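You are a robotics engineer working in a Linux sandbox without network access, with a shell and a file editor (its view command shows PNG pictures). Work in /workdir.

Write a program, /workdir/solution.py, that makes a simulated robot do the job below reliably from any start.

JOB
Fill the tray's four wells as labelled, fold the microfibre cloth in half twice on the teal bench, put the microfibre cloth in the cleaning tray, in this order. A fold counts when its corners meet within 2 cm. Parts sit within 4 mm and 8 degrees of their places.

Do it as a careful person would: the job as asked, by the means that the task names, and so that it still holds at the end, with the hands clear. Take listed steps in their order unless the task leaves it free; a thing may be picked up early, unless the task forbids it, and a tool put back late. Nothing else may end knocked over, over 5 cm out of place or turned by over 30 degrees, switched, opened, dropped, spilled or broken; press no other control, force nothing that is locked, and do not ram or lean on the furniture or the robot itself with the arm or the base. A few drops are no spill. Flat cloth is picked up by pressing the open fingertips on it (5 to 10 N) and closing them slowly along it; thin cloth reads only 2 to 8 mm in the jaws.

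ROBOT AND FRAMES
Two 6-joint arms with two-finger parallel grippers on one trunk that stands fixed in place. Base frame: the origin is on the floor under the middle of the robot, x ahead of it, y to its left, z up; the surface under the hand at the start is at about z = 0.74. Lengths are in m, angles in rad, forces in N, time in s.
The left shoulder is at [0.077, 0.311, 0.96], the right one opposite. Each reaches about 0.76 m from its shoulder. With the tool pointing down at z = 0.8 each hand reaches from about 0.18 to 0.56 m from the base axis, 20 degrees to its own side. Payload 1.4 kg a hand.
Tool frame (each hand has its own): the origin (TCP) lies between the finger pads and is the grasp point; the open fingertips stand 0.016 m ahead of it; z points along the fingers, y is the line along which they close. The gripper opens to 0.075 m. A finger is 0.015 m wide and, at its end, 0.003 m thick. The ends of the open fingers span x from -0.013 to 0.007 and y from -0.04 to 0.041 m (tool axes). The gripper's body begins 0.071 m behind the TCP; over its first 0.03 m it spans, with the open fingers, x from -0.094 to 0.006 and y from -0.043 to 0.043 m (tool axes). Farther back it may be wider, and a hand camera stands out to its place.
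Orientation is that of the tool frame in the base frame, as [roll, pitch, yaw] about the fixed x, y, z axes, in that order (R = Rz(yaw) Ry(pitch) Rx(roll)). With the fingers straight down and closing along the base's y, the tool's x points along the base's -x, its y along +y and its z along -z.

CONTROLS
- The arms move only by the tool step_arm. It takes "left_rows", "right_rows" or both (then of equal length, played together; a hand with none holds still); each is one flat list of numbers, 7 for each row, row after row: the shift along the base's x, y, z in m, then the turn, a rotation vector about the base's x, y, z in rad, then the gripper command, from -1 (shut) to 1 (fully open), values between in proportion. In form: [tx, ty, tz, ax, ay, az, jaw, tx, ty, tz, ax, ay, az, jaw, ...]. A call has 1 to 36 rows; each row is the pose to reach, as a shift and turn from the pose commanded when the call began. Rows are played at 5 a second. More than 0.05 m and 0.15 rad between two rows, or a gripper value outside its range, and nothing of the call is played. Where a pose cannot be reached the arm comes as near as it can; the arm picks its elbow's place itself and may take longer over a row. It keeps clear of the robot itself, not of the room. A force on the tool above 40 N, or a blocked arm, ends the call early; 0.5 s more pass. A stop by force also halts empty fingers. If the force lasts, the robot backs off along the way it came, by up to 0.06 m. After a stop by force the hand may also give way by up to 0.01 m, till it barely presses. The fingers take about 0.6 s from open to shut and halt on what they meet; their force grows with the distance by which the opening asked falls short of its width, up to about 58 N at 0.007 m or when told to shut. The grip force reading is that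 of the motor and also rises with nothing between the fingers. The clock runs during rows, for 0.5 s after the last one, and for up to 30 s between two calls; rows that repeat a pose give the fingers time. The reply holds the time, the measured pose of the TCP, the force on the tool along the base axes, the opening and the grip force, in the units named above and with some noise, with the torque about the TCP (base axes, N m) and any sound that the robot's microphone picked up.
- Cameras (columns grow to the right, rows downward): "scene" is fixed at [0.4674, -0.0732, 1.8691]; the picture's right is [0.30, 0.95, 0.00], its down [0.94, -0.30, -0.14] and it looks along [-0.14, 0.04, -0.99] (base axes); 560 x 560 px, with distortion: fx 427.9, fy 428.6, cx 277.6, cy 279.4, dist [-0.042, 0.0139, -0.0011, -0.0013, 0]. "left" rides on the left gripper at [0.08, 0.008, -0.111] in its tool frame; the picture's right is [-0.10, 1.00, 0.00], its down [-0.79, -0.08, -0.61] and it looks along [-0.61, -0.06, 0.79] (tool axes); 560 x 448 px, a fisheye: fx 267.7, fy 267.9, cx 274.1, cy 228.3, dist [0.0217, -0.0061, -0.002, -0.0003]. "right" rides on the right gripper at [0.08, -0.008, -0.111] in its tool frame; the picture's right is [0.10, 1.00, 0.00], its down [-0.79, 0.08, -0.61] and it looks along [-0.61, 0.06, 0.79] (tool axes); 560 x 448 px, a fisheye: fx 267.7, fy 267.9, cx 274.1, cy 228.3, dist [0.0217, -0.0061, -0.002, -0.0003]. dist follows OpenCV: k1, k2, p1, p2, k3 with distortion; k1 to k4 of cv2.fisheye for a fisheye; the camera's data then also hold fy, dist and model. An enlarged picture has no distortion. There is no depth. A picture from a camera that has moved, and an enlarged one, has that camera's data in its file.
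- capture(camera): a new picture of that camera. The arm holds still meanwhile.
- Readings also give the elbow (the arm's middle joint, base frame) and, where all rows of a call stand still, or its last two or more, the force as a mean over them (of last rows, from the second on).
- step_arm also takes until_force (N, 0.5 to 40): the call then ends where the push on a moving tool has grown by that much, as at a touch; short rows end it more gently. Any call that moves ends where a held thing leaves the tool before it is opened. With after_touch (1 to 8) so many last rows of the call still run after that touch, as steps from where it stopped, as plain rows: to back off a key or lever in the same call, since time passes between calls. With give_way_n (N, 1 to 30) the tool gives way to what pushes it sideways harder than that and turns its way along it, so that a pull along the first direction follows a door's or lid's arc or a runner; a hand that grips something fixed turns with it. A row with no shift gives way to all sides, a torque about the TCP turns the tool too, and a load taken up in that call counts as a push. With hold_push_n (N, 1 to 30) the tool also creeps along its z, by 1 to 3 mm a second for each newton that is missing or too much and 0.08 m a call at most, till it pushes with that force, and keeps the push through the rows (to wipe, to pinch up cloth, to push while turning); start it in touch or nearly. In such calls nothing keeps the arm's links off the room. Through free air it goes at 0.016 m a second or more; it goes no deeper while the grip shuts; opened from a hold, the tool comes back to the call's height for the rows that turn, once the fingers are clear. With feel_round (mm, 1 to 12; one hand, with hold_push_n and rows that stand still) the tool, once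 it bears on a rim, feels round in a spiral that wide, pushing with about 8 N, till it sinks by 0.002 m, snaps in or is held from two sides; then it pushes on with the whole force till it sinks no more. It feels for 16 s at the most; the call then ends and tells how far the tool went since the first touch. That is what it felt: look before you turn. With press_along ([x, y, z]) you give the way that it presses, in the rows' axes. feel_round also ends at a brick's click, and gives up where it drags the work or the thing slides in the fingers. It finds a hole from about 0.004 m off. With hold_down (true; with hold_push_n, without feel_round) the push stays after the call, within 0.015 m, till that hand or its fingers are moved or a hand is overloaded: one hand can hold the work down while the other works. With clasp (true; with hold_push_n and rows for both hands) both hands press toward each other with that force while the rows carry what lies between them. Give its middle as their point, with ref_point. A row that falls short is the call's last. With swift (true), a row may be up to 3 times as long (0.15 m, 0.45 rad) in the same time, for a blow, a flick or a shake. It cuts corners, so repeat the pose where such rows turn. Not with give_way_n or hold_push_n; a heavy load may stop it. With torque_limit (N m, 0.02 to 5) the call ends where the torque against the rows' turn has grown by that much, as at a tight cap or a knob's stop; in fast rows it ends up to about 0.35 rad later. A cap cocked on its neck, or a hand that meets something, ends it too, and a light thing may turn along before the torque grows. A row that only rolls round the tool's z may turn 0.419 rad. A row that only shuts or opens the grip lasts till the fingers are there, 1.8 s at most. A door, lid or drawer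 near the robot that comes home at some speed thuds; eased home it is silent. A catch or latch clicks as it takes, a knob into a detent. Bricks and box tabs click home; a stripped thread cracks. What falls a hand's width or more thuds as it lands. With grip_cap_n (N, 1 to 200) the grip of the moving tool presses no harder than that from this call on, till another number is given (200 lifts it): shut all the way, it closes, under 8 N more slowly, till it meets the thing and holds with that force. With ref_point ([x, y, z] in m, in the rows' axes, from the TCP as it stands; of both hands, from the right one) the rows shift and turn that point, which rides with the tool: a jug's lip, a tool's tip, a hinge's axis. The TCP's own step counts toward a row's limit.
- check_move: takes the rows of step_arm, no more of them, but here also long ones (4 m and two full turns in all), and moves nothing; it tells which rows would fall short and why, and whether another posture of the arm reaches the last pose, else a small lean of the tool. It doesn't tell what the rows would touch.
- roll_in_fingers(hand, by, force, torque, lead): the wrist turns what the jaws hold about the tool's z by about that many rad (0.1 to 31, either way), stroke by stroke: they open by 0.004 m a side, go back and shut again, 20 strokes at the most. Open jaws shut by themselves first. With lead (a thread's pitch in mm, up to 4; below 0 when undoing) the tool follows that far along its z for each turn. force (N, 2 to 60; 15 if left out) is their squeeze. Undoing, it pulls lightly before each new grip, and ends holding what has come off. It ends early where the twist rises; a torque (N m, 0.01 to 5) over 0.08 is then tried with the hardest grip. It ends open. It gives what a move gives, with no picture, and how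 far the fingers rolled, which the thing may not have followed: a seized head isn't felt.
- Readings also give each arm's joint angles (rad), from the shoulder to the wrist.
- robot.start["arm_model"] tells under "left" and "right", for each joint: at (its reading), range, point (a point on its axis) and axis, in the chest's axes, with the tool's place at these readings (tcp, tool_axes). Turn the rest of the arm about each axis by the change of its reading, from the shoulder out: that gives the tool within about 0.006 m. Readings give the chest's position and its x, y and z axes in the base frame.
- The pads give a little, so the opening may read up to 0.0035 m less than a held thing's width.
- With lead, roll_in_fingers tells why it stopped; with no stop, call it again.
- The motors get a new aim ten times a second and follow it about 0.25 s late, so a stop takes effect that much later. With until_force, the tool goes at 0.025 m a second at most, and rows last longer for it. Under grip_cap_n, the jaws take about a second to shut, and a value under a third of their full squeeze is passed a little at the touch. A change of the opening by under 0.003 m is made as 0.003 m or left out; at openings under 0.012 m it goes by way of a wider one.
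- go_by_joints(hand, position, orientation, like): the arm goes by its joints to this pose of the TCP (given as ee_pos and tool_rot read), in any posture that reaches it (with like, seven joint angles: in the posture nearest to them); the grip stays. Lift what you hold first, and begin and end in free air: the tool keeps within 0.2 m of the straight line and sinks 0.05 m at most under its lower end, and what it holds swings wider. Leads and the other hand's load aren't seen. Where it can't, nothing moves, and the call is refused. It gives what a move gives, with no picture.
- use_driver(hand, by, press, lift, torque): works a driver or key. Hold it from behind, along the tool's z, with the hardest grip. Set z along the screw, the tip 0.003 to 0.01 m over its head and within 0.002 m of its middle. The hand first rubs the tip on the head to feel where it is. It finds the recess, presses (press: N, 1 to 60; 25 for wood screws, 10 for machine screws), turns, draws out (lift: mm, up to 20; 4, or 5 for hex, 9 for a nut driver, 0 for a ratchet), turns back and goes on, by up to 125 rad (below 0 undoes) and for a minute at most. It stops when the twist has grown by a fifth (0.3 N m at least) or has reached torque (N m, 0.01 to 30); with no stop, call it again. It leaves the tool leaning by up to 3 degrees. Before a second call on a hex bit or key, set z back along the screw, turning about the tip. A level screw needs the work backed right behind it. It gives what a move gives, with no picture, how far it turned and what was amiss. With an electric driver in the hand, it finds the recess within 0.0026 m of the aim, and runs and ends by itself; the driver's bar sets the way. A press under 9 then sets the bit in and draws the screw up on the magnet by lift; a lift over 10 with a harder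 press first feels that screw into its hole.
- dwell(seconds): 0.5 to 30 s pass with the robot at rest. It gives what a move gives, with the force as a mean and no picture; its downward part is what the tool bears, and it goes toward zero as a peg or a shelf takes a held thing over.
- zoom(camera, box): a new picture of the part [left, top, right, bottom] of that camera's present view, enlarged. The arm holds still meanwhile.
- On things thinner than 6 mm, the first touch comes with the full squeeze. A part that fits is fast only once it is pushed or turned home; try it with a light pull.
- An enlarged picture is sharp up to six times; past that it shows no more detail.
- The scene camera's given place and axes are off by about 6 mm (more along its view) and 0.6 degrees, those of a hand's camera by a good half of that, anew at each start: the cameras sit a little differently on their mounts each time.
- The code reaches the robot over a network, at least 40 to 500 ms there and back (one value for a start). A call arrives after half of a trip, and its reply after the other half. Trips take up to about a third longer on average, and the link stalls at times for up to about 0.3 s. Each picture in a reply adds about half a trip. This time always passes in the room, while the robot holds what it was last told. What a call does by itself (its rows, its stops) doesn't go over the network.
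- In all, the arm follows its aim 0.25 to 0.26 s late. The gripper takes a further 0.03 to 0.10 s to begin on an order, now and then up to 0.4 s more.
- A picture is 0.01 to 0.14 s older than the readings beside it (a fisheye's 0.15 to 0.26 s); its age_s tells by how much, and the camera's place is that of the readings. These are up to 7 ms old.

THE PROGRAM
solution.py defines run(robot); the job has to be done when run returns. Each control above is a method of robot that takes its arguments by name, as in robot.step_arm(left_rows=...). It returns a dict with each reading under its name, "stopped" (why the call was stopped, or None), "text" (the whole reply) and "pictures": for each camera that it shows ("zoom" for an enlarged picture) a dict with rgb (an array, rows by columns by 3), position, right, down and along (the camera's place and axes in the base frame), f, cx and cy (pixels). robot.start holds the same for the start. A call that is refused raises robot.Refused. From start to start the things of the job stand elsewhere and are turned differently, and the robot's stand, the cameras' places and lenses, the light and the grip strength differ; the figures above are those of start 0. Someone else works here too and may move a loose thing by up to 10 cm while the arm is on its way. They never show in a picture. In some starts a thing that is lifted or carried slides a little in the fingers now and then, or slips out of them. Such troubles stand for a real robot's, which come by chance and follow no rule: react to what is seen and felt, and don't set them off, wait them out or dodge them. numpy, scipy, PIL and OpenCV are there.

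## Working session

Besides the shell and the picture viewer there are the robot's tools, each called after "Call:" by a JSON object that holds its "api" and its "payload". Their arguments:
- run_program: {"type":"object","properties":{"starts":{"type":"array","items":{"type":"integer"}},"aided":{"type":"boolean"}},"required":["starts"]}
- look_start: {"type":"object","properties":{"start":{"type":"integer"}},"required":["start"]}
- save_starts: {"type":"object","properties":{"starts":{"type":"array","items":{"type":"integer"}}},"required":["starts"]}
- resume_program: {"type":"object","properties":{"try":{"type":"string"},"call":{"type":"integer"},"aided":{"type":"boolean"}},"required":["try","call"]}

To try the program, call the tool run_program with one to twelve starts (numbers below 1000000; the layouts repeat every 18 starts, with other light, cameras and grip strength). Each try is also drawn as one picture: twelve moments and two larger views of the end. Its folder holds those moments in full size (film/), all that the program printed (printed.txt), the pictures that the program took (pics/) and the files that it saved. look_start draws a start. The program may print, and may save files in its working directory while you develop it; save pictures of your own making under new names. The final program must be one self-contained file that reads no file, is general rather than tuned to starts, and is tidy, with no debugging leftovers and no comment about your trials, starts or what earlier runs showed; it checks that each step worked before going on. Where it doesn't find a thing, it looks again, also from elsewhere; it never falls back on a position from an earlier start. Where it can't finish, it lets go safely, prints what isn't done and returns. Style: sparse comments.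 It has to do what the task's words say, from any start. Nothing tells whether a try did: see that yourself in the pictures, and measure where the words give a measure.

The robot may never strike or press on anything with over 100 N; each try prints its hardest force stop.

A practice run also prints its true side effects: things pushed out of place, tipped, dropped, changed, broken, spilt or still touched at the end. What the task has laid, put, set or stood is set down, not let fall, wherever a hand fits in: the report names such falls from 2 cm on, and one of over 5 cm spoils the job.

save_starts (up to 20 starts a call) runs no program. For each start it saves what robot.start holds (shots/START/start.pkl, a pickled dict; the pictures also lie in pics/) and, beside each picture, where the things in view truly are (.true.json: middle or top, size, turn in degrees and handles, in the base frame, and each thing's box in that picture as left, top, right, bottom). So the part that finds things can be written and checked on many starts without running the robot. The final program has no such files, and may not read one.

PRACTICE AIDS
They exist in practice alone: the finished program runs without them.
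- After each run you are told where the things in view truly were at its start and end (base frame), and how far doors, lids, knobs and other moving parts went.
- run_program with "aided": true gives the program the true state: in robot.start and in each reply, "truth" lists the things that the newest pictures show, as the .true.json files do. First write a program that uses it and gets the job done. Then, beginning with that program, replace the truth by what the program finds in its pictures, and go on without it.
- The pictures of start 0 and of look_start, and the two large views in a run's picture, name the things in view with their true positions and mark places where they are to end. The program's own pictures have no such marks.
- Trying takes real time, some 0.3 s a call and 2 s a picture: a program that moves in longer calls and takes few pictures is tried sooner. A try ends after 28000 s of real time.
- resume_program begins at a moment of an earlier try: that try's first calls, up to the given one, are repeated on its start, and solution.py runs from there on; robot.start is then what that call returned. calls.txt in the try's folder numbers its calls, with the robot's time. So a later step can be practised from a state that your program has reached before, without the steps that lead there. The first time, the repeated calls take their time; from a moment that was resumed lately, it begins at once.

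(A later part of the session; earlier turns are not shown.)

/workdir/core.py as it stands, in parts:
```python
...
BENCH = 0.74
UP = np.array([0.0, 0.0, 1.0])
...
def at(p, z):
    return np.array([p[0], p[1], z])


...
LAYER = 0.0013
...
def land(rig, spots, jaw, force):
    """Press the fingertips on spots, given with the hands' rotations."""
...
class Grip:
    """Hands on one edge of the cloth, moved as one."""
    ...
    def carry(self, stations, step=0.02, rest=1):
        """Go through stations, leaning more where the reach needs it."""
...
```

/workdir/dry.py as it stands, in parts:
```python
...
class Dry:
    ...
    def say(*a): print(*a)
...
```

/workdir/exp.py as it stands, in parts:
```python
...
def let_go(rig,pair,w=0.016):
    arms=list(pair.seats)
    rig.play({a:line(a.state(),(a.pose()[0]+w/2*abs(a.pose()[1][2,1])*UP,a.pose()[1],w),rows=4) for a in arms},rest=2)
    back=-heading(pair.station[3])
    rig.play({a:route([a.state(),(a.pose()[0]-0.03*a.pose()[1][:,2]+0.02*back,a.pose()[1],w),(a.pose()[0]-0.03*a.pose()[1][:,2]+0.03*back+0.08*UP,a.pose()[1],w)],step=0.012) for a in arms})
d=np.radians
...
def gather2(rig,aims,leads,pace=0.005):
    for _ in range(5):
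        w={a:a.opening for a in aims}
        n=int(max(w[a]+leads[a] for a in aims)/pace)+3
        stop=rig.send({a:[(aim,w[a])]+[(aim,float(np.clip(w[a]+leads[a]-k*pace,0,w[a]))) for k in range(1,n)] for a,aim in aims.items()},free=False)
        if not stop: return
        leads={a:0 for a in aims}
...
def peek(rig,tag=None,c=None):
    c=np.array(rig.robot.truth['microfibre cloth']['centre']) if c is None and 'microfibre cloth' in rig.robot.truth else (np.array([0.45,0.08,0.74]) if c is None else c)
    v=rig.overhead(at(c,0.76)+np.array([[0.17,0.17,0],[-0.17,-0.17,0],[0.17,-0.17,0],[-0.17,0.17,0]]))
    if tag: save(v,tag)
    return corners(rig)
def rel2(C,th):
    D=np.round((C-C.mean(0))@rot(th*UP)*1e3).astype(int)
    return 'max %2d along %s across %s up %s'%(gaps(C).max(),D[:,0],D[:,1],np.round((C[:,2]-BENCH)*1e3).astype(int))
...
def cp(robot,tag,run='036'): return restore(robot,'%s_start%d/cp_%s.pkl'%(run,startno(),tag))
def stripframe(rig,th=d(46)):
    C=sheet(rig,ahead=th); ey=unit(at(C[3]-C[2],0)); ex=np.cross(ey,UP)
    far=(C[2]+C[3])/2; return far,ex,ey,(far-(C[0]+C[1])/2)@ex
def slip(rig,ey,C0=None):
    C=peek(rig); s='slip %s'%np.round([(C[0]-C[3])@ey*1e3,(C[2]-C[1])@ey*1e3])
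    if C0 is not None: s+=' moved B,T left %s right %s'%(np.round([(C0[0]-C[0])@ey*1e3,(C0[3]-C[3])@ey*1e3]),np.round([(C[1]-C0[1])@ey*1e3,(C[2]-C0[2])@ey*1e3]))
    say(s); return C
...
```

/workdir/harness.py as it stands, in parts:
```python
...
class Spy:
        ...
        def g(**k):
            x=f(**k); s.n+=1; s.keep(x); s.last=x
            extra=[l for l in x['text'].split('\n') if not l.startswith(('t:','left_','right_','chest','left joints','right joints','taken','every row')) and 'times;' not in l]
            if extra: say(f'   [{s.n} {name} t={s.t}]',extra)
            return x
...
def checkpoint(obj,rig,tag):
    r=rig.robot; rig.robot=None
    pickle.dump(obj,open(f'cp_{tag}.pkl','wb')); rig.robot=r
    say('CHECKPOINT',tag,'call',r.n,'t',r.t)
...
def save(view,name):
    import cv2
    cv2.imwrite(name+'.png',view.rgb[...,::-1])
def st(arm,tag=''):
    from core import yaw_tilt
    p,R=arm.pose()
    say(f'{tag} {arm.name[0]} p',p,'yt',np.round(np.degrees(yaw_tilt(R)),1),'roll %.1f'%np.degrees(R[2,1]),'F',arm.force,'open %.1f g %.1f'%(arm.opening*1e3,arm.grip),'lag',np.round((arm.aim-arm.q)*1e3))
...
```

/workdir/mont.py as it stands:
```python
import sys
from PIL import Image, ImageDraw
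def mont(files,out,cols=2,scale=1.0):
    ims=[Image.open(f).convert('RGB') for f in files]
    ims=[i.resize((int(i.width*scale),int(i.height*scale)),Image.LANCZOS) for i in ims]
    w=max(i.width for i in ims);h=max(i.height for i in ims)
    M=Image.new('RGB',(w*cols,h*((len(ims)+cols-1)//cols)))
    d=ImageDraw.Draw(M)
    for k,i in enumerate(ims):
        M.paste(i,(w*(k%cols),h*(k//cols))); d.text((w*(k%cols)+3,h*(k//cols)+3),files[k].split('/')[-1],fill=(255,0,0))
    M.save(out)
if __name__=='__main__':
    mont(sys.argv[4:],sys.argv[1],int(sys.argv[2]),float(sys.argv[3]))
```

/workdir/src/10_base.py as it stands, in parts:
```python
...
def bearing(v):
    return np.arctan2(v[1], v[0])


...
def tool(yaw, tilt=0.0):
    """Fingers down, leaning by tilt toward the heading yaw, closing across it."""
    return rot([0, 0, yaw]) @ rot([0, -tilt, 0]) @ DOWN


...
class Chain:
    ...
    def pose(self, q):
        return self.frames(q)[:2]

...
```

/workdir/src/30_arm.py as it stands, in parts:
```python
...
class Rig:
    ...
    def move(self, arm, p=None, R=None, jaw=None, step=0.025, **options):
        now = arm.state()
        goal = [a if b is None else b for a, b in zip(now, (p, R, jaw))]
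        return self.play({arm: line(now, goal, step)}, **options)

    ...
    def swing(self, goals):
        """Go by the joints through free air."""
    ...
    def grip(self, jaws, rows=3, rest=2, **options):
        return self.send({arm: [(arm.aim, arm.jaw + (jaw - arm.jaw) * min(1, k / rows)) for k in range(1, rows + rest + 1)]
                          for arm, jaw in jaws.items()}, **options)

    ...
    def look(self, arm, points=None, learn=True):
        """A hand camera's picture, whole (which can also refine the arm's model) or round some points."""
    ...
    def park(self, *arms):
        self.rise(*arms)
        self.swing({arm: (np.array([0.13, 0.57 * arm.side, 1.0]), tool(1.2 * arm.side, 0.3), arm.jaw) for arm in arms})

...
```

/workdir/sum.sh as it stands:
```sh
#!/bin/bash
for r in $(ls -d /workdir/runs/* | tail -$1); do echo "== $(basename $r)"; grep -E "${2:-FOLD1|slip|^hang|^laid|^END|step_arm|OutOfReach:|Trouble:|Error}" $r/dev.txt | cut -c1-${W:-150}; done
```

Call:
{"api": "resume_program", "payload": {"try": "036_start136", "call": 57, "aided": true}}

```text
start 136: the program ran to its end; ended at 150 s after 29 calls; force stops 0; side effects: ct cloth is still touched; picture: runs/044_start136/film.png
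truly, at the start (base frame, m): air blower middle [0.205, 0.399, 0.792], turned -126.0 degrees; screen cleaner middle [0.426, 0.351, 0.794], turned -79.0 degrees; dust brush middle [0.328, 0.337, 0.781], turned 8.0 degrees; swab tube middle [0.248, 0.232, 0.779], turned -112.0 degrees; microfibre cloth middle [0.441, 0.057, 0.742], its own corners [[0.249, 0.17, 0.741], [0.324, -0.133, 0.741], [0.633, -0.053, 0.741], [0.557, 0.242, 0.741]], 99% lying open; teal bench top [0.498, -0.275, 0.74], turned -90.0 degrees; tray top [0.313, -0.265, 0.744], turned -90.0 degrees; cleaning tray middle [0.35, -0.265, 0.754], turned -90.0 degrees
truly, at the end (base frame, m): air blower middle [0.205, 0.399, 0.792], turned -126.0 degrees; screen cleaner middle [0.426, 0.351, 0.794], turned -79.0 degrees; dust brush middle [0.328, 0.337, 0.781], turned 8.0 degrees; swab tube middle [0.248, 0.232, 0.779], turned -112.0 degrees; microfibre cloth middle [0.468, 0.099, 0.836], its own corners [[0.521, 0.14, 0.764], [0.513, 0.132, 0.747], [0.533, 0.137, 0.766], [0.521, 0.142, 0.768]], 8% lying open; teal bench top [0.498, -0.275, 0.74], turned -90.0 degrees; tray top [0.313, -0.265, 0.744], turned -90.0 degrees; cleaning tray middle [0.35, -0.265, 0.754], turned -90.0 degrees
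```

```bash
cd /workdir; ./sum.sh 2 "slip|hang|press|step_arm|Reach:"; python mont.py tmp/m.png 4 0.6 $(ls -d runs/* | tail -2 | sed 's/$/\/z[0-5].png/')
```

```text
== 043_start173
slip [ 4. -3.]
press l p [0.4983 0.1152 0.7557] yt [-135.4    4.9] roll 0.0 F [ 2.4  0.9 10.9] open 73.7 g 0.0 lag [ 11.  64.  46.   9. -43. -11.]
press r p [0.4226 0.046  0.7519] yt [44.7 45.4] roll 0.8 F [ 0.4 -0.3 11.7] open 74.5 g 0.0 lag [  2.  73.  35. 130.  22.   5.]
slip [ 5. -3.] moved B,T left [5. 6.] right [7. 7.]
slip [ 4. -2.] moved B,T left [14. 14.] right [13. 14.]
   [17 step_arm t=146.4] ['stopped in row 5 (right hand): the held thing left the tool; the commanded pose is now the measured one']
slip [ 4. -2.] moved B,T left [20. 20.] right [23. 23.]
   [21 step_arm t=152.3] ['stopped in row 6 (left hand): the held thing left the tool; the commanded pose is now the measured one']
slip [ 7. -1.] moved B,T left [28. 30.] right [28. 29.]
slip [11. -1.] moved B,T left [28. 35.] right [30. 32.]
hang max 31 along [ -7  10  14 -17] across [ 1 -3  2  0] up [17 26 28 31]
== 044_start136
slip [-1.  1.]
press l p [0.4957 0.1197 0.7564] yt [-135.7    4.5] roll -0.7 F [-0.1  0.5 12.2] open 74.5 g 0.1 lag [ 6. 72. 37.  5. -8. -8.]
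press r p [0.4255 0.0495 0.7566] yt [45.1 46.7] roll 0.6 F [-0.2  0.3 11.2] open 73.3 g 0.0 lag [ -6.  69.  33. 144.   1. -13.]
slip [1. 1.] moved B,T left [ 8. 10.] right [4. 4.]
slip [0. 2.] moved B,T left [18. 19.] right [10. 11.]
slip [0. 3.] moved B,T left [24. 25.] right [19. 21.]
slip [1. 4.] moved B,T left [30. 32.] right [24. 27.]
   [23 step_arm t=142.9] ['stopped in row 2 (left hand): the held thing left the tool; the commanded pose is now the measured one']
slip [ 2. 11.] moved B,T left [32. 35.] right [24. 33.]
hang max 28 along [-1 -3  8 -4] across [  1 -10   7   2] up [24  7 26 28]
```

View /workdir/tmp/m.png

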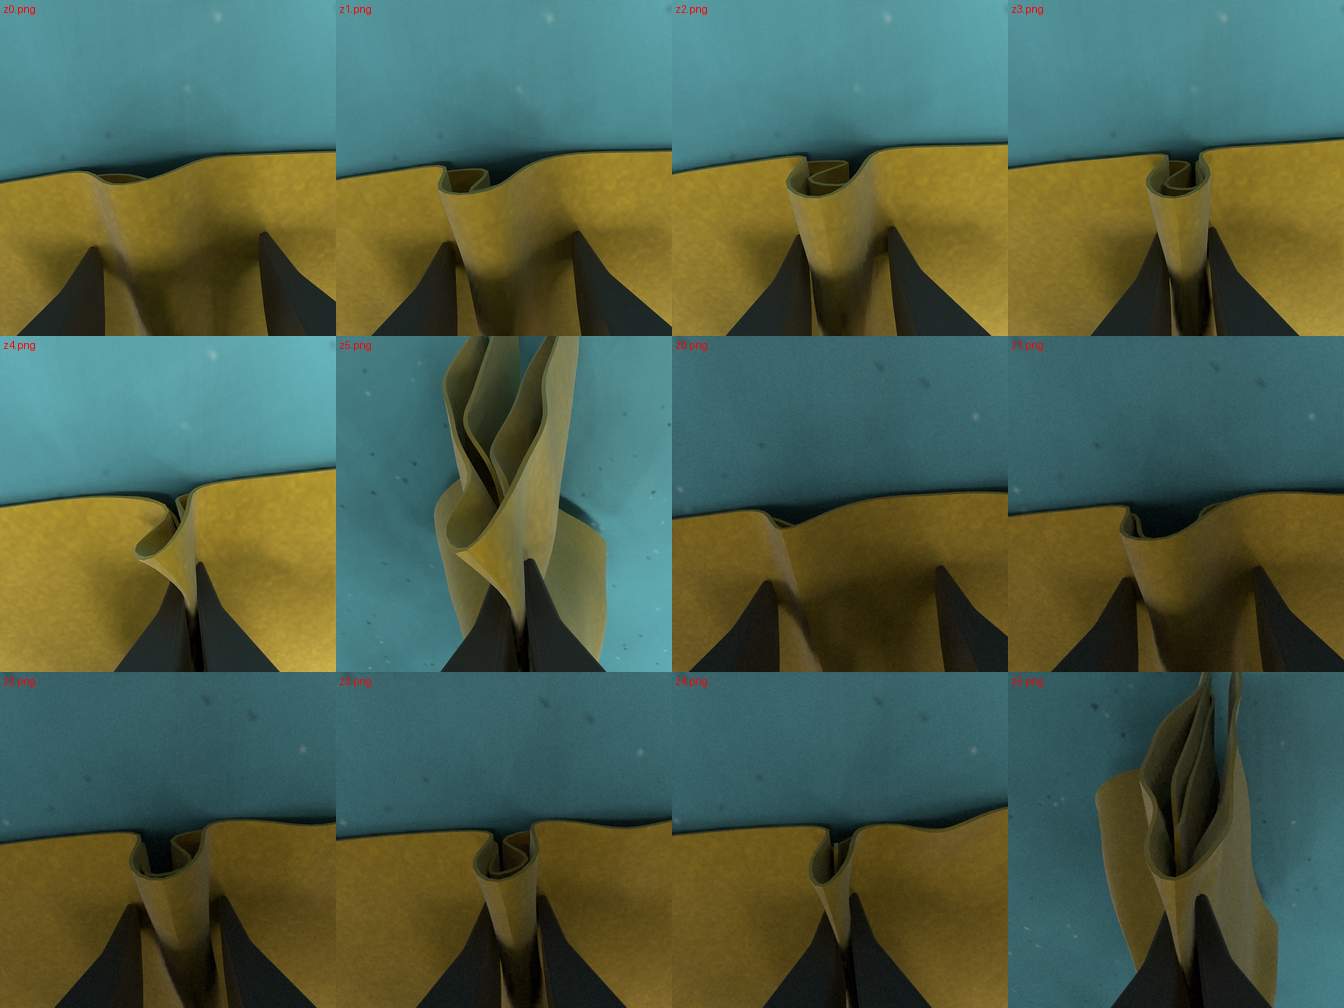

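```bash
cd /workdir; python - <<'EOF'
import cv2,numpy as np
ims=[]
for f in ['runs/043_start173/z0.png','runs/043_start173/z1.png','runs/044_start136/z1.png','runs/043_start173/z5.png']:
    im=cv2.imread(f); g=im[...,2].astype(np.float32); g=cv2.GaussianBlur(g,(0,0),2.5)
    l=cv2.Sobel(np.log(g+10),cv2.CV_32F,2,0,ksize=5); 
    ims.append(np.hstack([im,cv2.cvtColor(np.clip(128+l*5000,0,255).astype(np.uint8),cv2.COLOR_GRAY2BGR)]))
cv2.imwrite('tmp/m.png',cv2.resize(np.vstack([np.hstack(ims[:2]),np.hstack(ims[2:])]),None,fx=0.65,fy=0.65,interpolation=cv2.INTER_AREA))
EOF
```

```text
(no output)
```

View /workdir/tmp/m.png

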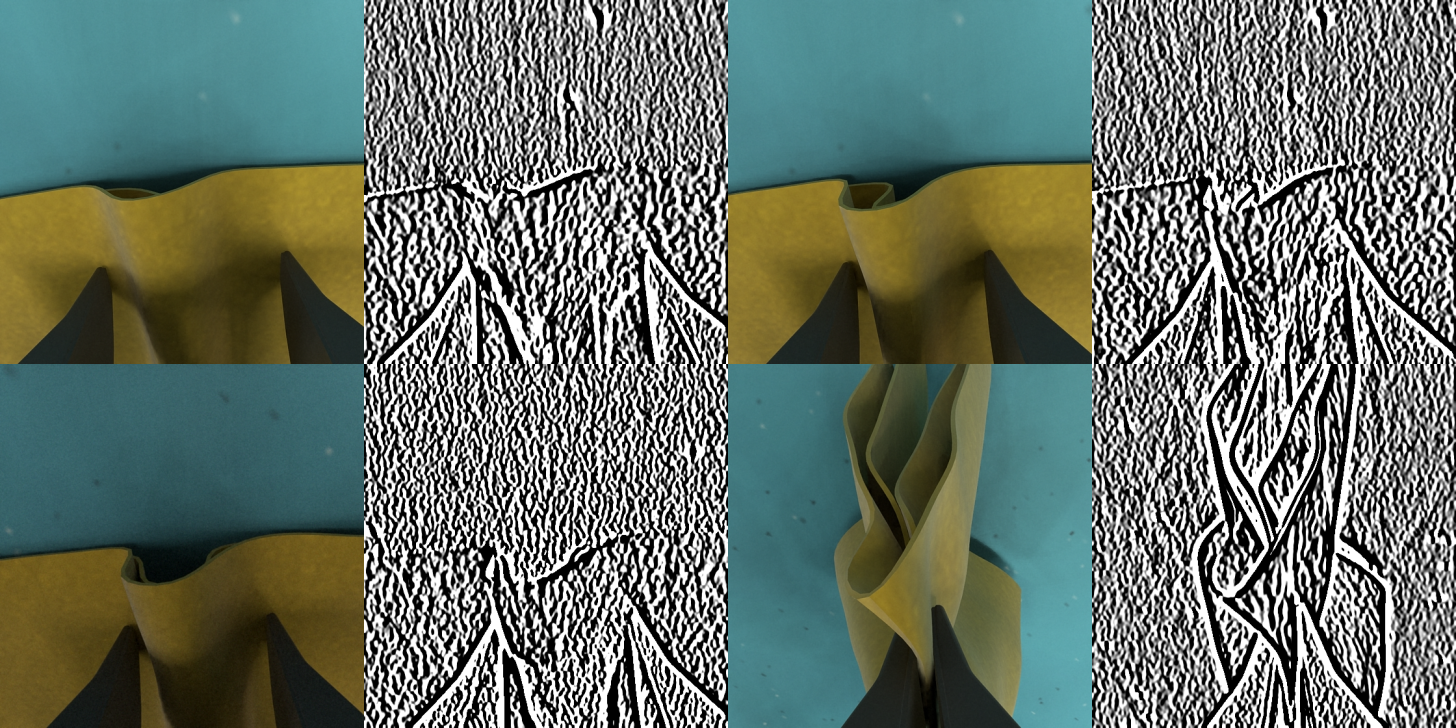

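```bash
cd /workdir; cat >> exp.py <<'EOF'
def runno():
    b=os.path.basename(os.getcwd()); return int(b[:3]) if b[:3].isdigit() else int(os.environ.get('RUN',0))
def one(rig,share=0.4,w=0.074,force=10,tilt=24,pace=0.005,shift=0.0,lane=0.33,yend=-0.02,th0=d(46)):
    Rr=rig.right; far,ex,ey,width=stripframe(rig,th0); say('PARAM share',share,'w',w,'F',force,'pace',pace,'shift',shift,'width %.0f'%(width*1e3))
    G={Rr:(at(far-share*width*ex+shift*ey,BENCH+2*LAYER),tool(bearing(ex),d(tilt)))}
    rig.swing({a:(at(g[0],0.83),g[1],w) for a,g in G.items()})
    aims=land(rig,G,w,force); C0=slip(rig,ey); gather2(rig,aims,{Rr:0},pace); rig.grip({Rr:0},1,2,free=False); st(Rr,'shut'); slip(rig,ey,C0); peek(rig,'sg')
    pair=Grip(rig,[Rr],bearing(ex)+np.pi/2); checkpoint(pair,rig,'g2'); m=pair.station
    pair.carry([np.r_[m[:3]+0.175*UP-0.02*ex,m[3],0]],0.015); say('hang',rel2(peek(rig,'u'),m[3]))
    t2=d(90)
    pair.carry([np.r_[lane,yend+0.24,BENCH+0.175,t2,0.2]])
    pair.carry([np.r_[lane,yend+0.18,BENCH+0.12,t2,0.3],np.r_[lane,yend,BENCH+0.012,t2,0.8]],0.012); say('laid',rel2(peek(rig,'l'),t2))
    let_go(rig,pair,0.036); rig.park(Rr); say('END',rel2(peek(rig,'e'),t2)); checkpoint(rig,rig,'f2')
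EOF
cat > solution.py <<'EOF'
import sys; sys.path.insert(0,'/workdir')
from exp import *
@guarded
def run(robot):
    rig=cp(robot,'f1'); one(rig,w=0.062 if runno()<48 else 0.046)
EOF
for s in 136 173 172; do python dry.py 036_start$s f1 -1 | tail -1; done
```

```text
END max  0 along [0 0 0 0] across [0 0 0 0] up [-740 -740 -740 -740]
END max  0 along [0 0 0 0] across [0 0 0 0] up [-740 -740 -740 -740]
END max  0 along [0 0 0 0] across [0 0 0 0] up [-740 -740 -740 -740]
```

Call:
{"api": "resume_program", "payload": {"try": "036_start173", "call": 56, "aided": true}}

```text
start 173: the program ran to its end; ended at 167 s after 21 calls; force stops 0; side effects: none; picture: runs/045_start173/film.png
truly, at the start (base frame, m): air blower middle [0.444, 0.444, 0.792], turned -100.0 degrees; screen cleaner middle [0.265, 0.491, 0.794], turned -112.0 degrees; dust brush middle [0.248, 0.429, 0.781], turned -83.0 degrees; swab tube middle [0.235, 0.329, 0.779], turned -120.0 degrees; microfibre cloth middle [0.398, 0.103, 0.742], its own corners [[0.239, 0.259, 0.741], [0.239, -0.054, 0.741], [0.558, -0.049, 0.741], [0.554, 0.256, 0.741]], 96% lying open; teal bench top [0.498, -0.225, 0.74], turned -90.0 degrees; tray top [0.313, -0.215, 0.744], turned -90.0 degrees; cleaning tray middle [0.35, -0.215, 0.754], turned -90.0 degrees
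truly, at the end (base frame, m): air blower middle [0.444, 0.444, 0.792], turned -100.0 degrees; screen cleaner middle [0.265, 0.491, 0.794], turned -112.0 degrees; dust brush middle [0.248, 0.429, 0.781], turned -83.0 degrees; swab tube middle [0.235, 0.329, 0.779], turned -120.0 degrees; microfibre cloth middle [0.323, 0.028, 0.747], its own corners [[0.414, 0.09, 0.741], [0.397, 0.095, 0.742], [0.393, 0.1, 0.741], [0.395, 0.104, 0.745]], 25% lying open; teal bench top [0.498, -0.225, 0.74], turned -90.0 degrees; tray top [0.314, -0.216, 0.744], turned -91.0 degrees; bridge bar middle [0.214, -0.615, 0.745], turned -90.0 degrees; thumb nut middle [0.27, -0.615, 0.747], turned 0.0 degrees; white phone middle [0.283, -0.49, 0.745], turned -90.0 degrees; thumb nut middle [0.328, -0.615, 0.747], turned 0.0 degrees; pressure plate middle [0.283, -0.74, 0.748], turned -90.0 degrees; green pad middle [0.423, -0.45, 0.744], turned 0.0 degrees; red pad middle [0.423, -0.78, 0.744], turned 0.0 degrees
```

Call:
{"api": "resume_program", "payload": {"try": "036_start136", "call": 57, "aided": true}}

```text
start 136: the program ran to its end; ended at 127 s after 12 calls; force stops 0; side effects: ct cloth is still touched; picture: runs/046_start136/film.png
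truly, at the start (base frame, m): air blower middle [0.205, 0.399, 0.792], turned -126.0 degrees; screen cleaner middle [0.426, 0.351, 0.794], turned -79.0 degrees; dust brush middle [0.328, 0.337, 0.781], turned 8.0 degrees; swab tube middle [0.248, 0.232, 0.779], turned -112.0 degrees; microfibre cloth middle [0.441, 0.057, 0.742], its own corners [[0.249, 0.17, 0.741], [0.324, -0.133, 0.741], [0.633, -0.053, 0.741], [0.557, 0.242, 0.741]], 99% lying open; teal bench top [0.498, -0.275, 0.74], turned -90.0 degrees; tray top [0.313, -0.265, 0.744], turned -90.0 degrees; cleaning tray middle [0.35, -0.265, 0.754], turned -90.0 degrees
truly, at the end (base frame, m): air blower middle [0.205, 0.399, 0.792], turned -126.0 degrees; screen cleaner middle [0.426, 0.351, 0.794], turned -79.0 degrees; dust brush middle [0.328, 0.337, 0.781], turned 8.0 degrees; swab tube middle [0.248, 0.232, 0.779], turned -112.0 degrees; microfibre cloth middle [0.466, 0.094, 0.746], its own corners [[0.418, 0.241, 0.741], [0.615, 0.04, 0.741], [0.611, 0.061, 0.742], [0.42, 0.24, 0.742]], 43% lying open; teal bench top [0.498, -0.275, 0.74], turned -90.0 degrees; tray top [0.313, -0.265, 0.744], turned -90.0 degrees; cleaning tray middle [0.35, -0.265, 0.754], turned -90.0 degrees
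```

Call:
{"api": "resume_program", "payload": {"try": "036_start172", "call": 54, "aided": true}}

```text
start 172: the program ran to its end; ended at 121 s after 12 calls; force stops 0; side effects: ct cloth is still touched; picture: runs/047_start172/film.png
truly, at the start (base frame, m): air blower middle [0.205, 0.399, 0.792], turned -126.0 degrees; screen cleaner middle [0.426, 0.351, 0.794], turned -79.0 degrees; dust brush middle [0.328, 0.337, 0.781], turned 8.0 degrees; swab tube middle [0.248, 0.232, 0.779], turned -112.0 degrees; microfibre cloth middle [0.441, 0.057, 0.742], its own corners [[0.249, 0.17, 0.741], [0.324, -0.133, 0.741], [0.633, -0.053, 0.741], [0.557, 0.242, 0.741]], 99% lying open; teal bench top [0.498, -0.275, 0.74], turned -90.0 degrees; tray top [0.313, -0.265, 0.744], turned -90.0 degrees; cleaning tray middle [0.35, -0.265, 0.754], turned -90.0 degrees
truly, at the end (base frame, m): air blower middle [0.205, 0.399, 0.792], turned -126.0 degrees; screen cleaner middle [0.426, 0.351, 0.794], turned -79.0 degrees; dust brush middle [0.328, 0.337, 0.781], turned 8.0 degrees; swab tube middle [0.248, 0.232, 0.779], turned -112.0 degrees; microfibre cloth middle [0.47, 0.092, 0.744], its own corners [[0.413, 0.248, 0.741], [0.627, 0.028, 0.741], [0.615, 0.046, 0.743], [0.422, 0.242, 0.742]], 46% lying open; teal bench top [0.498, -0.275, 0.74], turned -90.0 degrees; tray top [0.313, -0.265, 0.744], turned -90.0 degrees; cleaning tray middle [0.35, -0.265, 0.754], turned -90.0 degrees
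```

Call:
{"api": "resume_program", "payload": {"try": "036_start173", "call": 56, "aided": true}}

```text
start 173: the program ran to its end; ended at 174 s after 22 calls; force stops 0; side effects: none; picture: runs/048_start173/film.png
truly, at the start (base frame, m): air blower middle [0.444, 0.444, 0.792], turned -100.0 degrees; screen cleaner middle [0.265, 0.491, 0.794], turned -112.0 degrees; dust brush middle [0.248, 0.429, 0.781], turned -83.0 degrees; swab tube middle [0.235, 0.329, 0.779], turned -120.0 degrees; microfibre cloth middle [0.398, 0.103, 0.742], its own corners [[0.239, 0.259, 0.741], [0.239, -0.054, 0.741], [0.558, -0.049, 0.741], [0.554, 0.256, 0.741]], 96% lying open; teal bench top [0.498, -0.225, 0.74], turned -90.0 degrees; tray top [0.313, -0.215, 0.744], turned -90.0 degrees; cleaning tray middle [0.35, -0.215, 0.754], turned -90.0 degrees
truly, at the end (base frame, m): air blower middle [0.444, 0.444, 0.792], turned -100.0 degrees; screen cleaner middle [0.265, 0.491, 0.794], turned -112.0 degrees; dust brush middle [0.248, 0.429, 0.781], turned -83.0 degrees; swab tube middle [0.235, 0.329, 0.779], turned -120.0 degrees; microfibre cloth middle [0.343, 0.078, 0.754], its own corners [[0.333, 0.236, 0.741], [0.387, 0.052, 0.741], [0.375, 0.105, 0.743], [0.381, 0.108, 0.743]], 30% lying open; teal bench top [0.498, -0.225, 0.74], turned -90.0 degrees; tray top [0.316, -0.22, 0.744], turned -92.0 degrees; bridge bar middle [0.214, -0.615, 0.745], turned -90.0 degrees; thumb nut middle [0.27, -0.615, 0.747], turned 0.0 degrees; white phone middle [0.283, -0.49, 0.745], turned -90.0 degrees; thumb nut middle [0.328, -0.615, 0.747], turned 0.0 degrees; pressure plate middle [0.283, -0.74, 0.748], turned -90.0 degrees; green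 pad middle [0.423, -0.45, 0.744], turned 0.0 degrees; red pad middle [0.423, -0.78, 0.744], turned 0.0 degrees
```

Call:
{"api": "resume_program", "payload": {"try": "036_start136", "call": 57, "aided": true}}

```text
start 136: the program ran to its end; ended at 136 s after 12 calls; force stops 0; side effects: ct cloth is still touched; picture: runs/049_start136/film.png
truly, at the start (base frame, m): air blower middle [0.205, 0.399, 0.792], turned -126.0 degrees; screen cleaner middle [0.426, 0.351, 0.794], turned -79.0 degrees; dust brush middle [0.328, 0.337, 0.781], turned 8.0 degrees; swab tube middle [0.248, 0.232, 0.779], turned -112.0 degrees; microfibre cloth middle [0.441, 0.057, 0.742], its own corners [[0.249, 0.17, 0.741], [0.324, -0.133, 0.741], [0.633, -0.053, 0.741], [0.557, 0.242, 0.741]], 99% lying open; teal bench top [0.498, -0.275, 0.74], turned -90.0 degrees; tray top [0.313, -0.265, 0.744], turned -90.0 degrees; cleaning tray middle [0.35, -0.265, 0.754], turned -90.0 degrees
truly, at the end (base frame, m): air blower middle [0.205, 0.399, 0.792], turned -126.0 degrees; screen cleaner middle [0.426, 0.351, 0.794], turned -79.0 degrees; dust brush middle [0.328, 0.337, 0.781], turned 8.0 degrees; swab tube middle [0.248, 0.232, 0.779], turned -112.0 degrees; microfibre cloth middle [0.466, 0.092, 0.745], its own corners [[0.416, 0.242, 0.741], [0.616, 0.037, 0.741], [0.616, 0.044, 0.742], [0.417, 0.243, 0.742]], 43% lying open; teal bench top [0.498, -0.275, 0.74], turned -90.0 degrees; tray top [0.313, -0.265, 0.744], turned -90.0 degrees; cleaning tray middle [0.35, -0.265, 0.754], turned -90.0 degrees
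```

Call:
{"api": "resume_program", "payload": {"try": "036_start172", "call": 54, "aided": true}}

```text
start 172: the program ran to its end; ended at 115 s after 12 calls; force stops 0; side effects: ct cloth is still touched; picture: runs/050_start172/film.png
truly, at the start (base frame, m): air blower middle [0.205, 0.399, 0.792], turned -126.0 degrees; screen cleaner middle [0.426, 0.351, 0.794], turned -79.0 degrees; dust brush middle [0.328, 0.337, 0.781], turned 8.0 degrees; swab tube middle [0.248, 0.232, 0.779], turned -112.0 degrees; microfibre cloth middle [0.441, 0.057, 0.742], its own corners [[0.249, 0.17, 0.741], [0.324, -0.133, 0.741], [0.633, -0.053, 0.741], [0.557, 0.242, 0.741]], 99% lying open; teal bench top [0.498, -0.275, 0.74], turned -90.0 degrees; tray top [0.313, -0.265, 0.744], turned -90.0 degrees; cleaning tray middle [0.35, -0.265, 0.754], turned -90.0 degrees
truly, at the end (base frame, m): air blower middle [0.205, 0.399, 0.792], turned -126.0 degrees; screen cleaner middle [0.426, 0.351, 0.794], turned -79.0 degrees; dust brush middle [0.328, 0.337, 0.781], turned 8.0 degrees; swab tube middle [0.248, 0.232, 0.779], turned -112.0 degrees; microfibre cloth middle [0.474, 0.087, 0.744], its own corners [[0.432, 0.239, 0.741], [0.623, 0.037, 0.741], [0.624, 0.037, 0.743], [0.433, 0.237, 0.743]], 42% lying open; teal bench top [0.498, -0.275, 0.74], turned -90.0 degrees; tray top [0.313, -0.265, 0.744], turned -90.0 degrees; cleaning tray middle [0.35, -0.265, 0.754], turned -90.0 degrees
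```

```bash
cd /workdir; ./sum.sh 6 "PARAM|slip|hang|END|shut|step_arm|Reach:"; python mont.py tmp/m.png 6 0.42 $(ls -d runs/* | tail -6 | sed 's/$/\/sg.png/') $(ls -d runs/* | tail -6 | sed 's/$/\/e.png/')
```

```text
== 045_start173
PARAM share 0.4 w 0.062 F 10 pace 0.005 shift 0.0 width 141
slip [ 4. -4.]
shut r p [0.4746 0.0955 0.7536] yt [44.7 23.5] roll 0.3 F [ 2.8  1.2 15.6] open 3.2 g 50.4 lag [  4.  91.  56.  60. -20.  12.]
slip [ 4. -1.] moved B,T left [42. 42.] right [30. 32.]
hang max 29 along [-4 -5 -9 18] across [-12   2   5   5] up [57 50 45 47]
   [18 step_arm t=158.7] ["right hand out of reach, approached as far as the arm can: row 1 (row 1: the arm would meet the robot's body; short by 0.00
   [19 step_arm t=159.8] ["right hand out of reach, approached as far as the arm can: row 1 (row 1: the arm would meet the robot's body; short by 0.01
END max 24 along [-7 -2  3  7] across [-14   3   7   5] up [1 2 1 5]
== 046_start136
PARAM share 0.4 w 0.062 F 10 pace 0.005 shift 0.0 width 143
slip [-1.  1.]
shut r p [0.4732 0.1021 0.7598] yt [45.4 23.9] roll -0.0 F [-4.5 -3.4 11.6] open 3.1 g 46.1 lag [ -0.  90.  22.  47.  26. -14.]
slip [ 2. 18.] moved B,T left [16. 18.] right [21. 37.]
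    pair.carry([np.r_[m[:3]+0.175*UP-0.02*ex,m[3],0]],0.015); say('hang',rel2(peek(rig,'u'),m[3]))
core.OutOfReach: the right hand cannot reach [0.47 0.08 0.91]
== 047_start172
PARAM share 0.4 w 0.062 F 10 pace 0.005 shift 0.0 width 141
slip [ 2. -1.]
shut r p [0.4767 0.1031 0.7591] yt [45.2 24.6] roll -0.2 F [ 1.3  2.  14.8] open 8.0 g 19.0 lag [ -3. 100.  49.  67.  19. -10.]
slip [11. 21.] moved B,T left [ 6. 15.] right [ 5. 28.]
    pair.carry([np.r_[m[:3]+0.175*UP-0.02*ex,m[3],0]],0.015); say('hang',rel2(peek(rig,'u'),m[3]))
core.OutOfReach: the right hand cannot reach [0.47 0.08 0.91]
== 048_start173
PARAM share 0.4 w 0.046 F 10 pace 0.005 shift 0.0 width 141
slip [ 4. -4.]
shut r p [0.4759 0.0929 0.7535] yt [44.5 23.4] roll 0.8 F [ 1.2  2.  14.1] open 6.7 g 9.4 lag [ -5.  95.  50.  66. -12.  11.]
slip [17. 13.] moved B,T left [ 3. 16.] right [ 2. 19.]
hang max 314 along [ 161 -153  -12    4] across [  8  16  -9 -16] up [ 1  1 39 37]
   [19 step_arm t=166.5] ["right hand out of reach, approached as far as the arm can: row 1 (row 1: the arm would meet the robot's body; short by 0.01
   [20 step_arm t=167.6] ["right hand out of reach, approached as far as the arm can: row 1 (row 1: the arm would meet the robot's body; short by 0.01
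END max 192 along [111 -73 -20 -17] across [ 36 -18  -6 -12] up [1 1 3 3]
== 049_start136
PARAM share 0.4 w 0.046 F 10 pace 0.005 shift 0.0 width 143
slip [-1.  1.]
shut r p [0.4733 0.1003 0.7593] yt [45.4 23.9] roll -0.2 F [-3.4 -2.2 14.9] open 7.8 g 22.7 lag [  1.  98.  48.  52.  26. -11.]
slip [-0.  5.] moved B,T left [13. 14.] right [18. 21.]
    pair.carry([np.r_[m[:3]+0.175*UP-0.02*ex,m[3],0]],0.015); say('hang',rel2(peek(rig,'u'),m[3]))
core.OutOfReach: the right hand cannot reach [0.47 0.08 0.91]
== 050_start172
PARAM share 0.4 w 0.046 F 10 pace 0.005 shift 0.0 width 141
slip [ 2. -1.]
shut r p [0.4787 0.0967 0.7584] yt [43.7 23.8] roll 0.4 F [-3.5 -1.2 14.2] open 2.0 g 56.2 lag [-11.  93.  44.  50.  21.   3.]
slip [ 2. -1.] moved B,T left [26. 26.] right [14. 15.]
    pair.carry([np.r_[m[:3]+0.175*UP-0.02*ex,m[3],0]],0.015); say('hang',rel2(peek(rig,'u'),m[3]))
core.OutOfReach: the right hand cannot reach [0.48 0.08 0.87]Traceback (most recent call last):
  File "/workdir/mont.py", line 13, in <module>
    mont(sys.argv[4:],sys.argv[1],int(sys.argv[2]),float(sys.argv[3]))
    ~~~~^^^^^^^^^^^^^^^^^^^^^^^^^^^^^^^^^^^^^^^^^^^^^^^^^^^^^^^^^^^^^^
  File "/workdir/mont.py", line 4, in mont
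    ims=[Image.open(f).convert('RGB') for f in files]
         ~~~~~~~~~~^^^
    fp = builtins.open(filename, "rb")
FileNotFoundError: [Errno 2] No such file or directory: 'runs/046_start136/e.png'
```

View /workdir/tmp/m.png

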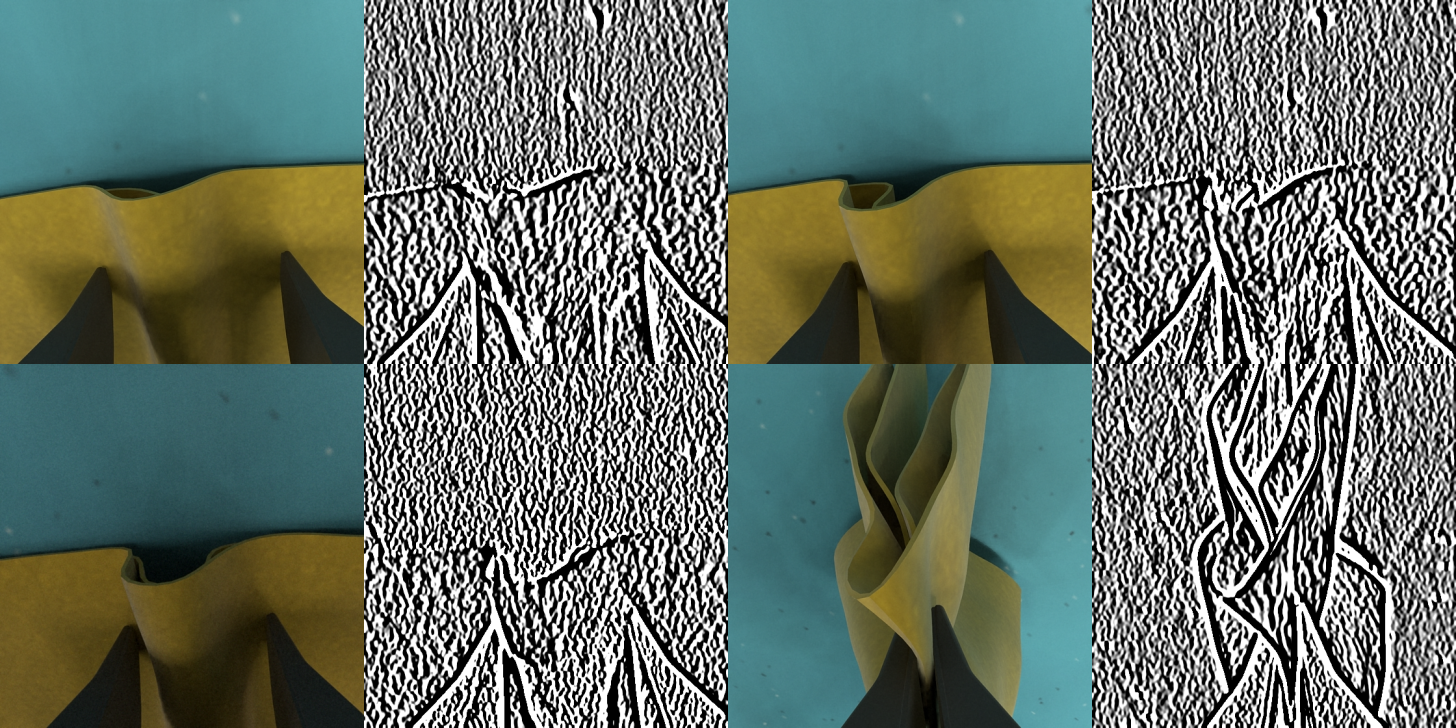

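```bash
cd /workdir; grep -H "CHECKPOINT g2" runs/036_*/dev.txt runs/03[345]_*/dev.txt | sed -E 's/runs.//; s/.dev.txt:CHECKPOINT g2 call/ /; s/ t .*//' | tr '\n' ';'
cat >> exp.py <<'EOF'
def eye(rig,a,tag,down=0.03,r=0.05):
    P,R=a.pose(); save(rig.look(a,P-down*UP+np.array([r*R[:,1],-r*R[:,1]])+0.02*R[:,0],learn=False),tag)
EOF
cat > solution.py <<'EOF'
import sys; sys.path.insert(0,'/workdir')
from exp import *
@guarded
def run(robot):
    pair=cp(robot,'g2'); rig=pair.rig; L,Rr=rig.arms
    m=pair.station; top=np.r_[m[:3]+0.175*UP-[0.015,0.015,0],m[3],0]
    pair.carry([top],0.015); say('hang',rel2(peek(rig,'u'),m[3])); eye(rig,L,'z0')
    rig.grip({L:0.008},1,5); say('hang 8',rel2(peek(rig),m[3])); eye(rig,L,'z1')
    rig.grip({L:0.025},2,5); say('hang 25',rel2(peek(rig),m[3])); eye(rig,L,'z2')
    P,R=L.pose(); rig.move(L,P-0.02*UP,step=0.005); rig.grip({L:0},4,4); st(L,'shut'); say('hang shut',rel2(peek(rig),m[3])); eye(rig,L,'z3')
EOF
python dry.py 036_start136 g2 -1 | tail -1
```

```text
036_start136  74;036_start137  72;036_start154  71;036_start166  67;036_start172  65;036_start173  66;033_start62  17;034_start11  16;035_start80  16;hang shut max  0 along [0 0 0 0] across [0 0 0 0] up [-740 -740 -740 -740]
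```

Call:
{"api": "resume_program", "payload": {"try": "036_start136", "call": 74, "aided": true}}

```text
start 136: the program ran to its end; ended at 159 s after 13 calls; force stops 0; side effects: ct cloth is still touched; picture: runs/051_start136/film.png
truly, at the start (base frame, m): air blower middle [0.205, 0.399, 0.792], turned -126.0 degrees; screen cleaner middle [0.426, 0.351, 0.794], turned -79.0 degrees; dust brush middle [0.328, 0.337, 0.781], turned 8.0 degrees; swab tube middle [0.248, 0.232, 0.779], turned -112.0 degrees; microfibre cloth middle [0.441, 0.057, 0.742], its own corners [[0.249, 0.17, 0.741], [0.324, -0.133, 0.741], [0.633, -0.053, 0.741], [0.557, 0.242, 0.741]], 99% lying open; teal bench top [0.498, -0.275, 0.74], turned -90.0 degrees; tray top [0.313, -0.265, 0.744], turned -90.0 degrees; cleaning tray middle [0.35, -0.265, 0.754], turned -90.0 degrees
truly, at the end (base frame, m): air blower middle [0.205, 0.399, 0.792], turned -126.0 degrees; screen cleaner middle [0.426, 0.351, 0.794], turned -79.0 degrees; dust brush middle [0.328, 0.337, 0.781], turned 8.0 degrees; swab tube middle [0.248, 0.232, 0.779], turned -112.0 degrees; microfibre cloth middle [0.42, 0.037, 0.831], its own corners [[0.412, 0.01, 0.741], [0.398, 0.007, 0.741], [0.434, 0.029, 0.741], [0.459, 0.085, 0.743]], 12% lying open; teal bench top [0.498, -0.275, 0.74], turned -90.0 degrees; tray top [0.313, -0.265, 0.744], turned -90.0 degrees; cleaning tray middle [0.35, -0.265, 0.754], turned -90.0 degrees
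```

Call:
{"api": "resume_program", "payload": {"try": "036_start137", "call": 72, "aided": true}}

```text
start 137: the program ran to its end; ended at 159 s after 13 calls; force stops 0; side effects: ct cloth is still touched; picture: runs/052_start137/film.png
truly, at the start (base frame, m): air blower middle [0.444, 0.444, 0.792], turned -100.0 degrees; screen cleaner middle [0.265, 0.491, 0.794], turned -112.0 degrees; dust brush middle [0.248, 0.429, 0.781], turned -83.0 degrees; swab tube middle [0.235, 0.329, 0.779], turned -120.0 degrees; microfibre cloth middle [0.398, 0.103, 0.742], its own corners [[0.239, 0.259, 0.741], [0.239, -0.054, 0.741], [0.558, -0.049, 0.741], [0.554, 0.256, 0.741]], 96% lying open; teal bench top [0.498, -0.225, 0.74], turned -90.0 degrees; tray top [0.313, -0.215, 0.744], turned -90.0 degrees; cleaning tray middle [0.35, -0.215, 0.754], turned -90.0 degrees
truly, at the end (base frame, m): air blower middle [0.444, 0.444, 0.792], turned -100.0 degrees; screen cleaner middle [0.265, 0.491, 0.794], turned -112.0 degrees; dust brush middle [0.248, 0.429, 0.781], turned -83.0 degrees; swab tube middle [0.235, 0.329, 0.779], turned -120.0 degrees; microfibre cloth middle [0.422, 0.047, 0.837], its own corners [[0.453, 0.034, 0.741], [0.432, 0.028, 0.741], [0.47, 0.017, 0.744], [0.439, 0.055, 0.746]], 11% lying open; teal bench top [0.498, -0.225, 0.74], turned -90.0 degrees; tray top [0.313, -0.215, 0.744], turned -90.0 degrees; cleaning tray middle [0.35, -0.215, 0.754], turned -90.0 degrees
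```

```bash
cd /workdir; ./sum.sh 2 "PARAM|slip|hang|END|shut|step_arm|Reach:"; rm -f tmp/m.png; python mont.py tmp/m.png 4 0.55 $(ls -d runs/* | tail -2 | sed 's/$/\/z[0-3].png/')
```

```text
== 051_start136
hang max 32 along [  0   3   7 -10] across [  1 -13   2  10] up [26 27 42 45]
hang 8 max 99 along [  5  -1   7 -11] across [-25 -39   4  59] up [1 1 1 1]
hang 25 max 100 along [  6  -1   8 -14] across [-26 -38   3  61] up [1 1 1 1]
shut l p [0.4908 0.1132 0.9076] yt [-136.9    7.1] roll -0.7 F [ 4.3 -3.1  0.2] open 0.0 g 38.5 lag [ -7. -36.   1.  -9.  16.  -9.]
hang shut max 99 along [  7  -1   8 -14] across [-26 -38   3  60] up [1 1 1 2]
== 052_start137
hang max 34 along [ -2   8  13 -19] across [-3 -6  6  2] up [31 33 43 51]
hang 8 max 50 along [ -6  -4  30 -20] across [  1 -16   5  11] up [1 1 2 3]
hang 25 max 49 along [ -5  -3  29 -20] across [  1 -16   4  11] up [1 1 3 4]
shut l p [0.4937 0.1064 0.9103] yt [-135.6    7.4] roll 0.3 F [ 3.2 -1.7 -0.6] open 0.0 g 39.0 lag [ -5. -37.  12. -19.  -1.  -9.]
hang shut max 49 along [  3  -8  27 -22] across [  3 -15   4   9] up [1 1 4 5]
```

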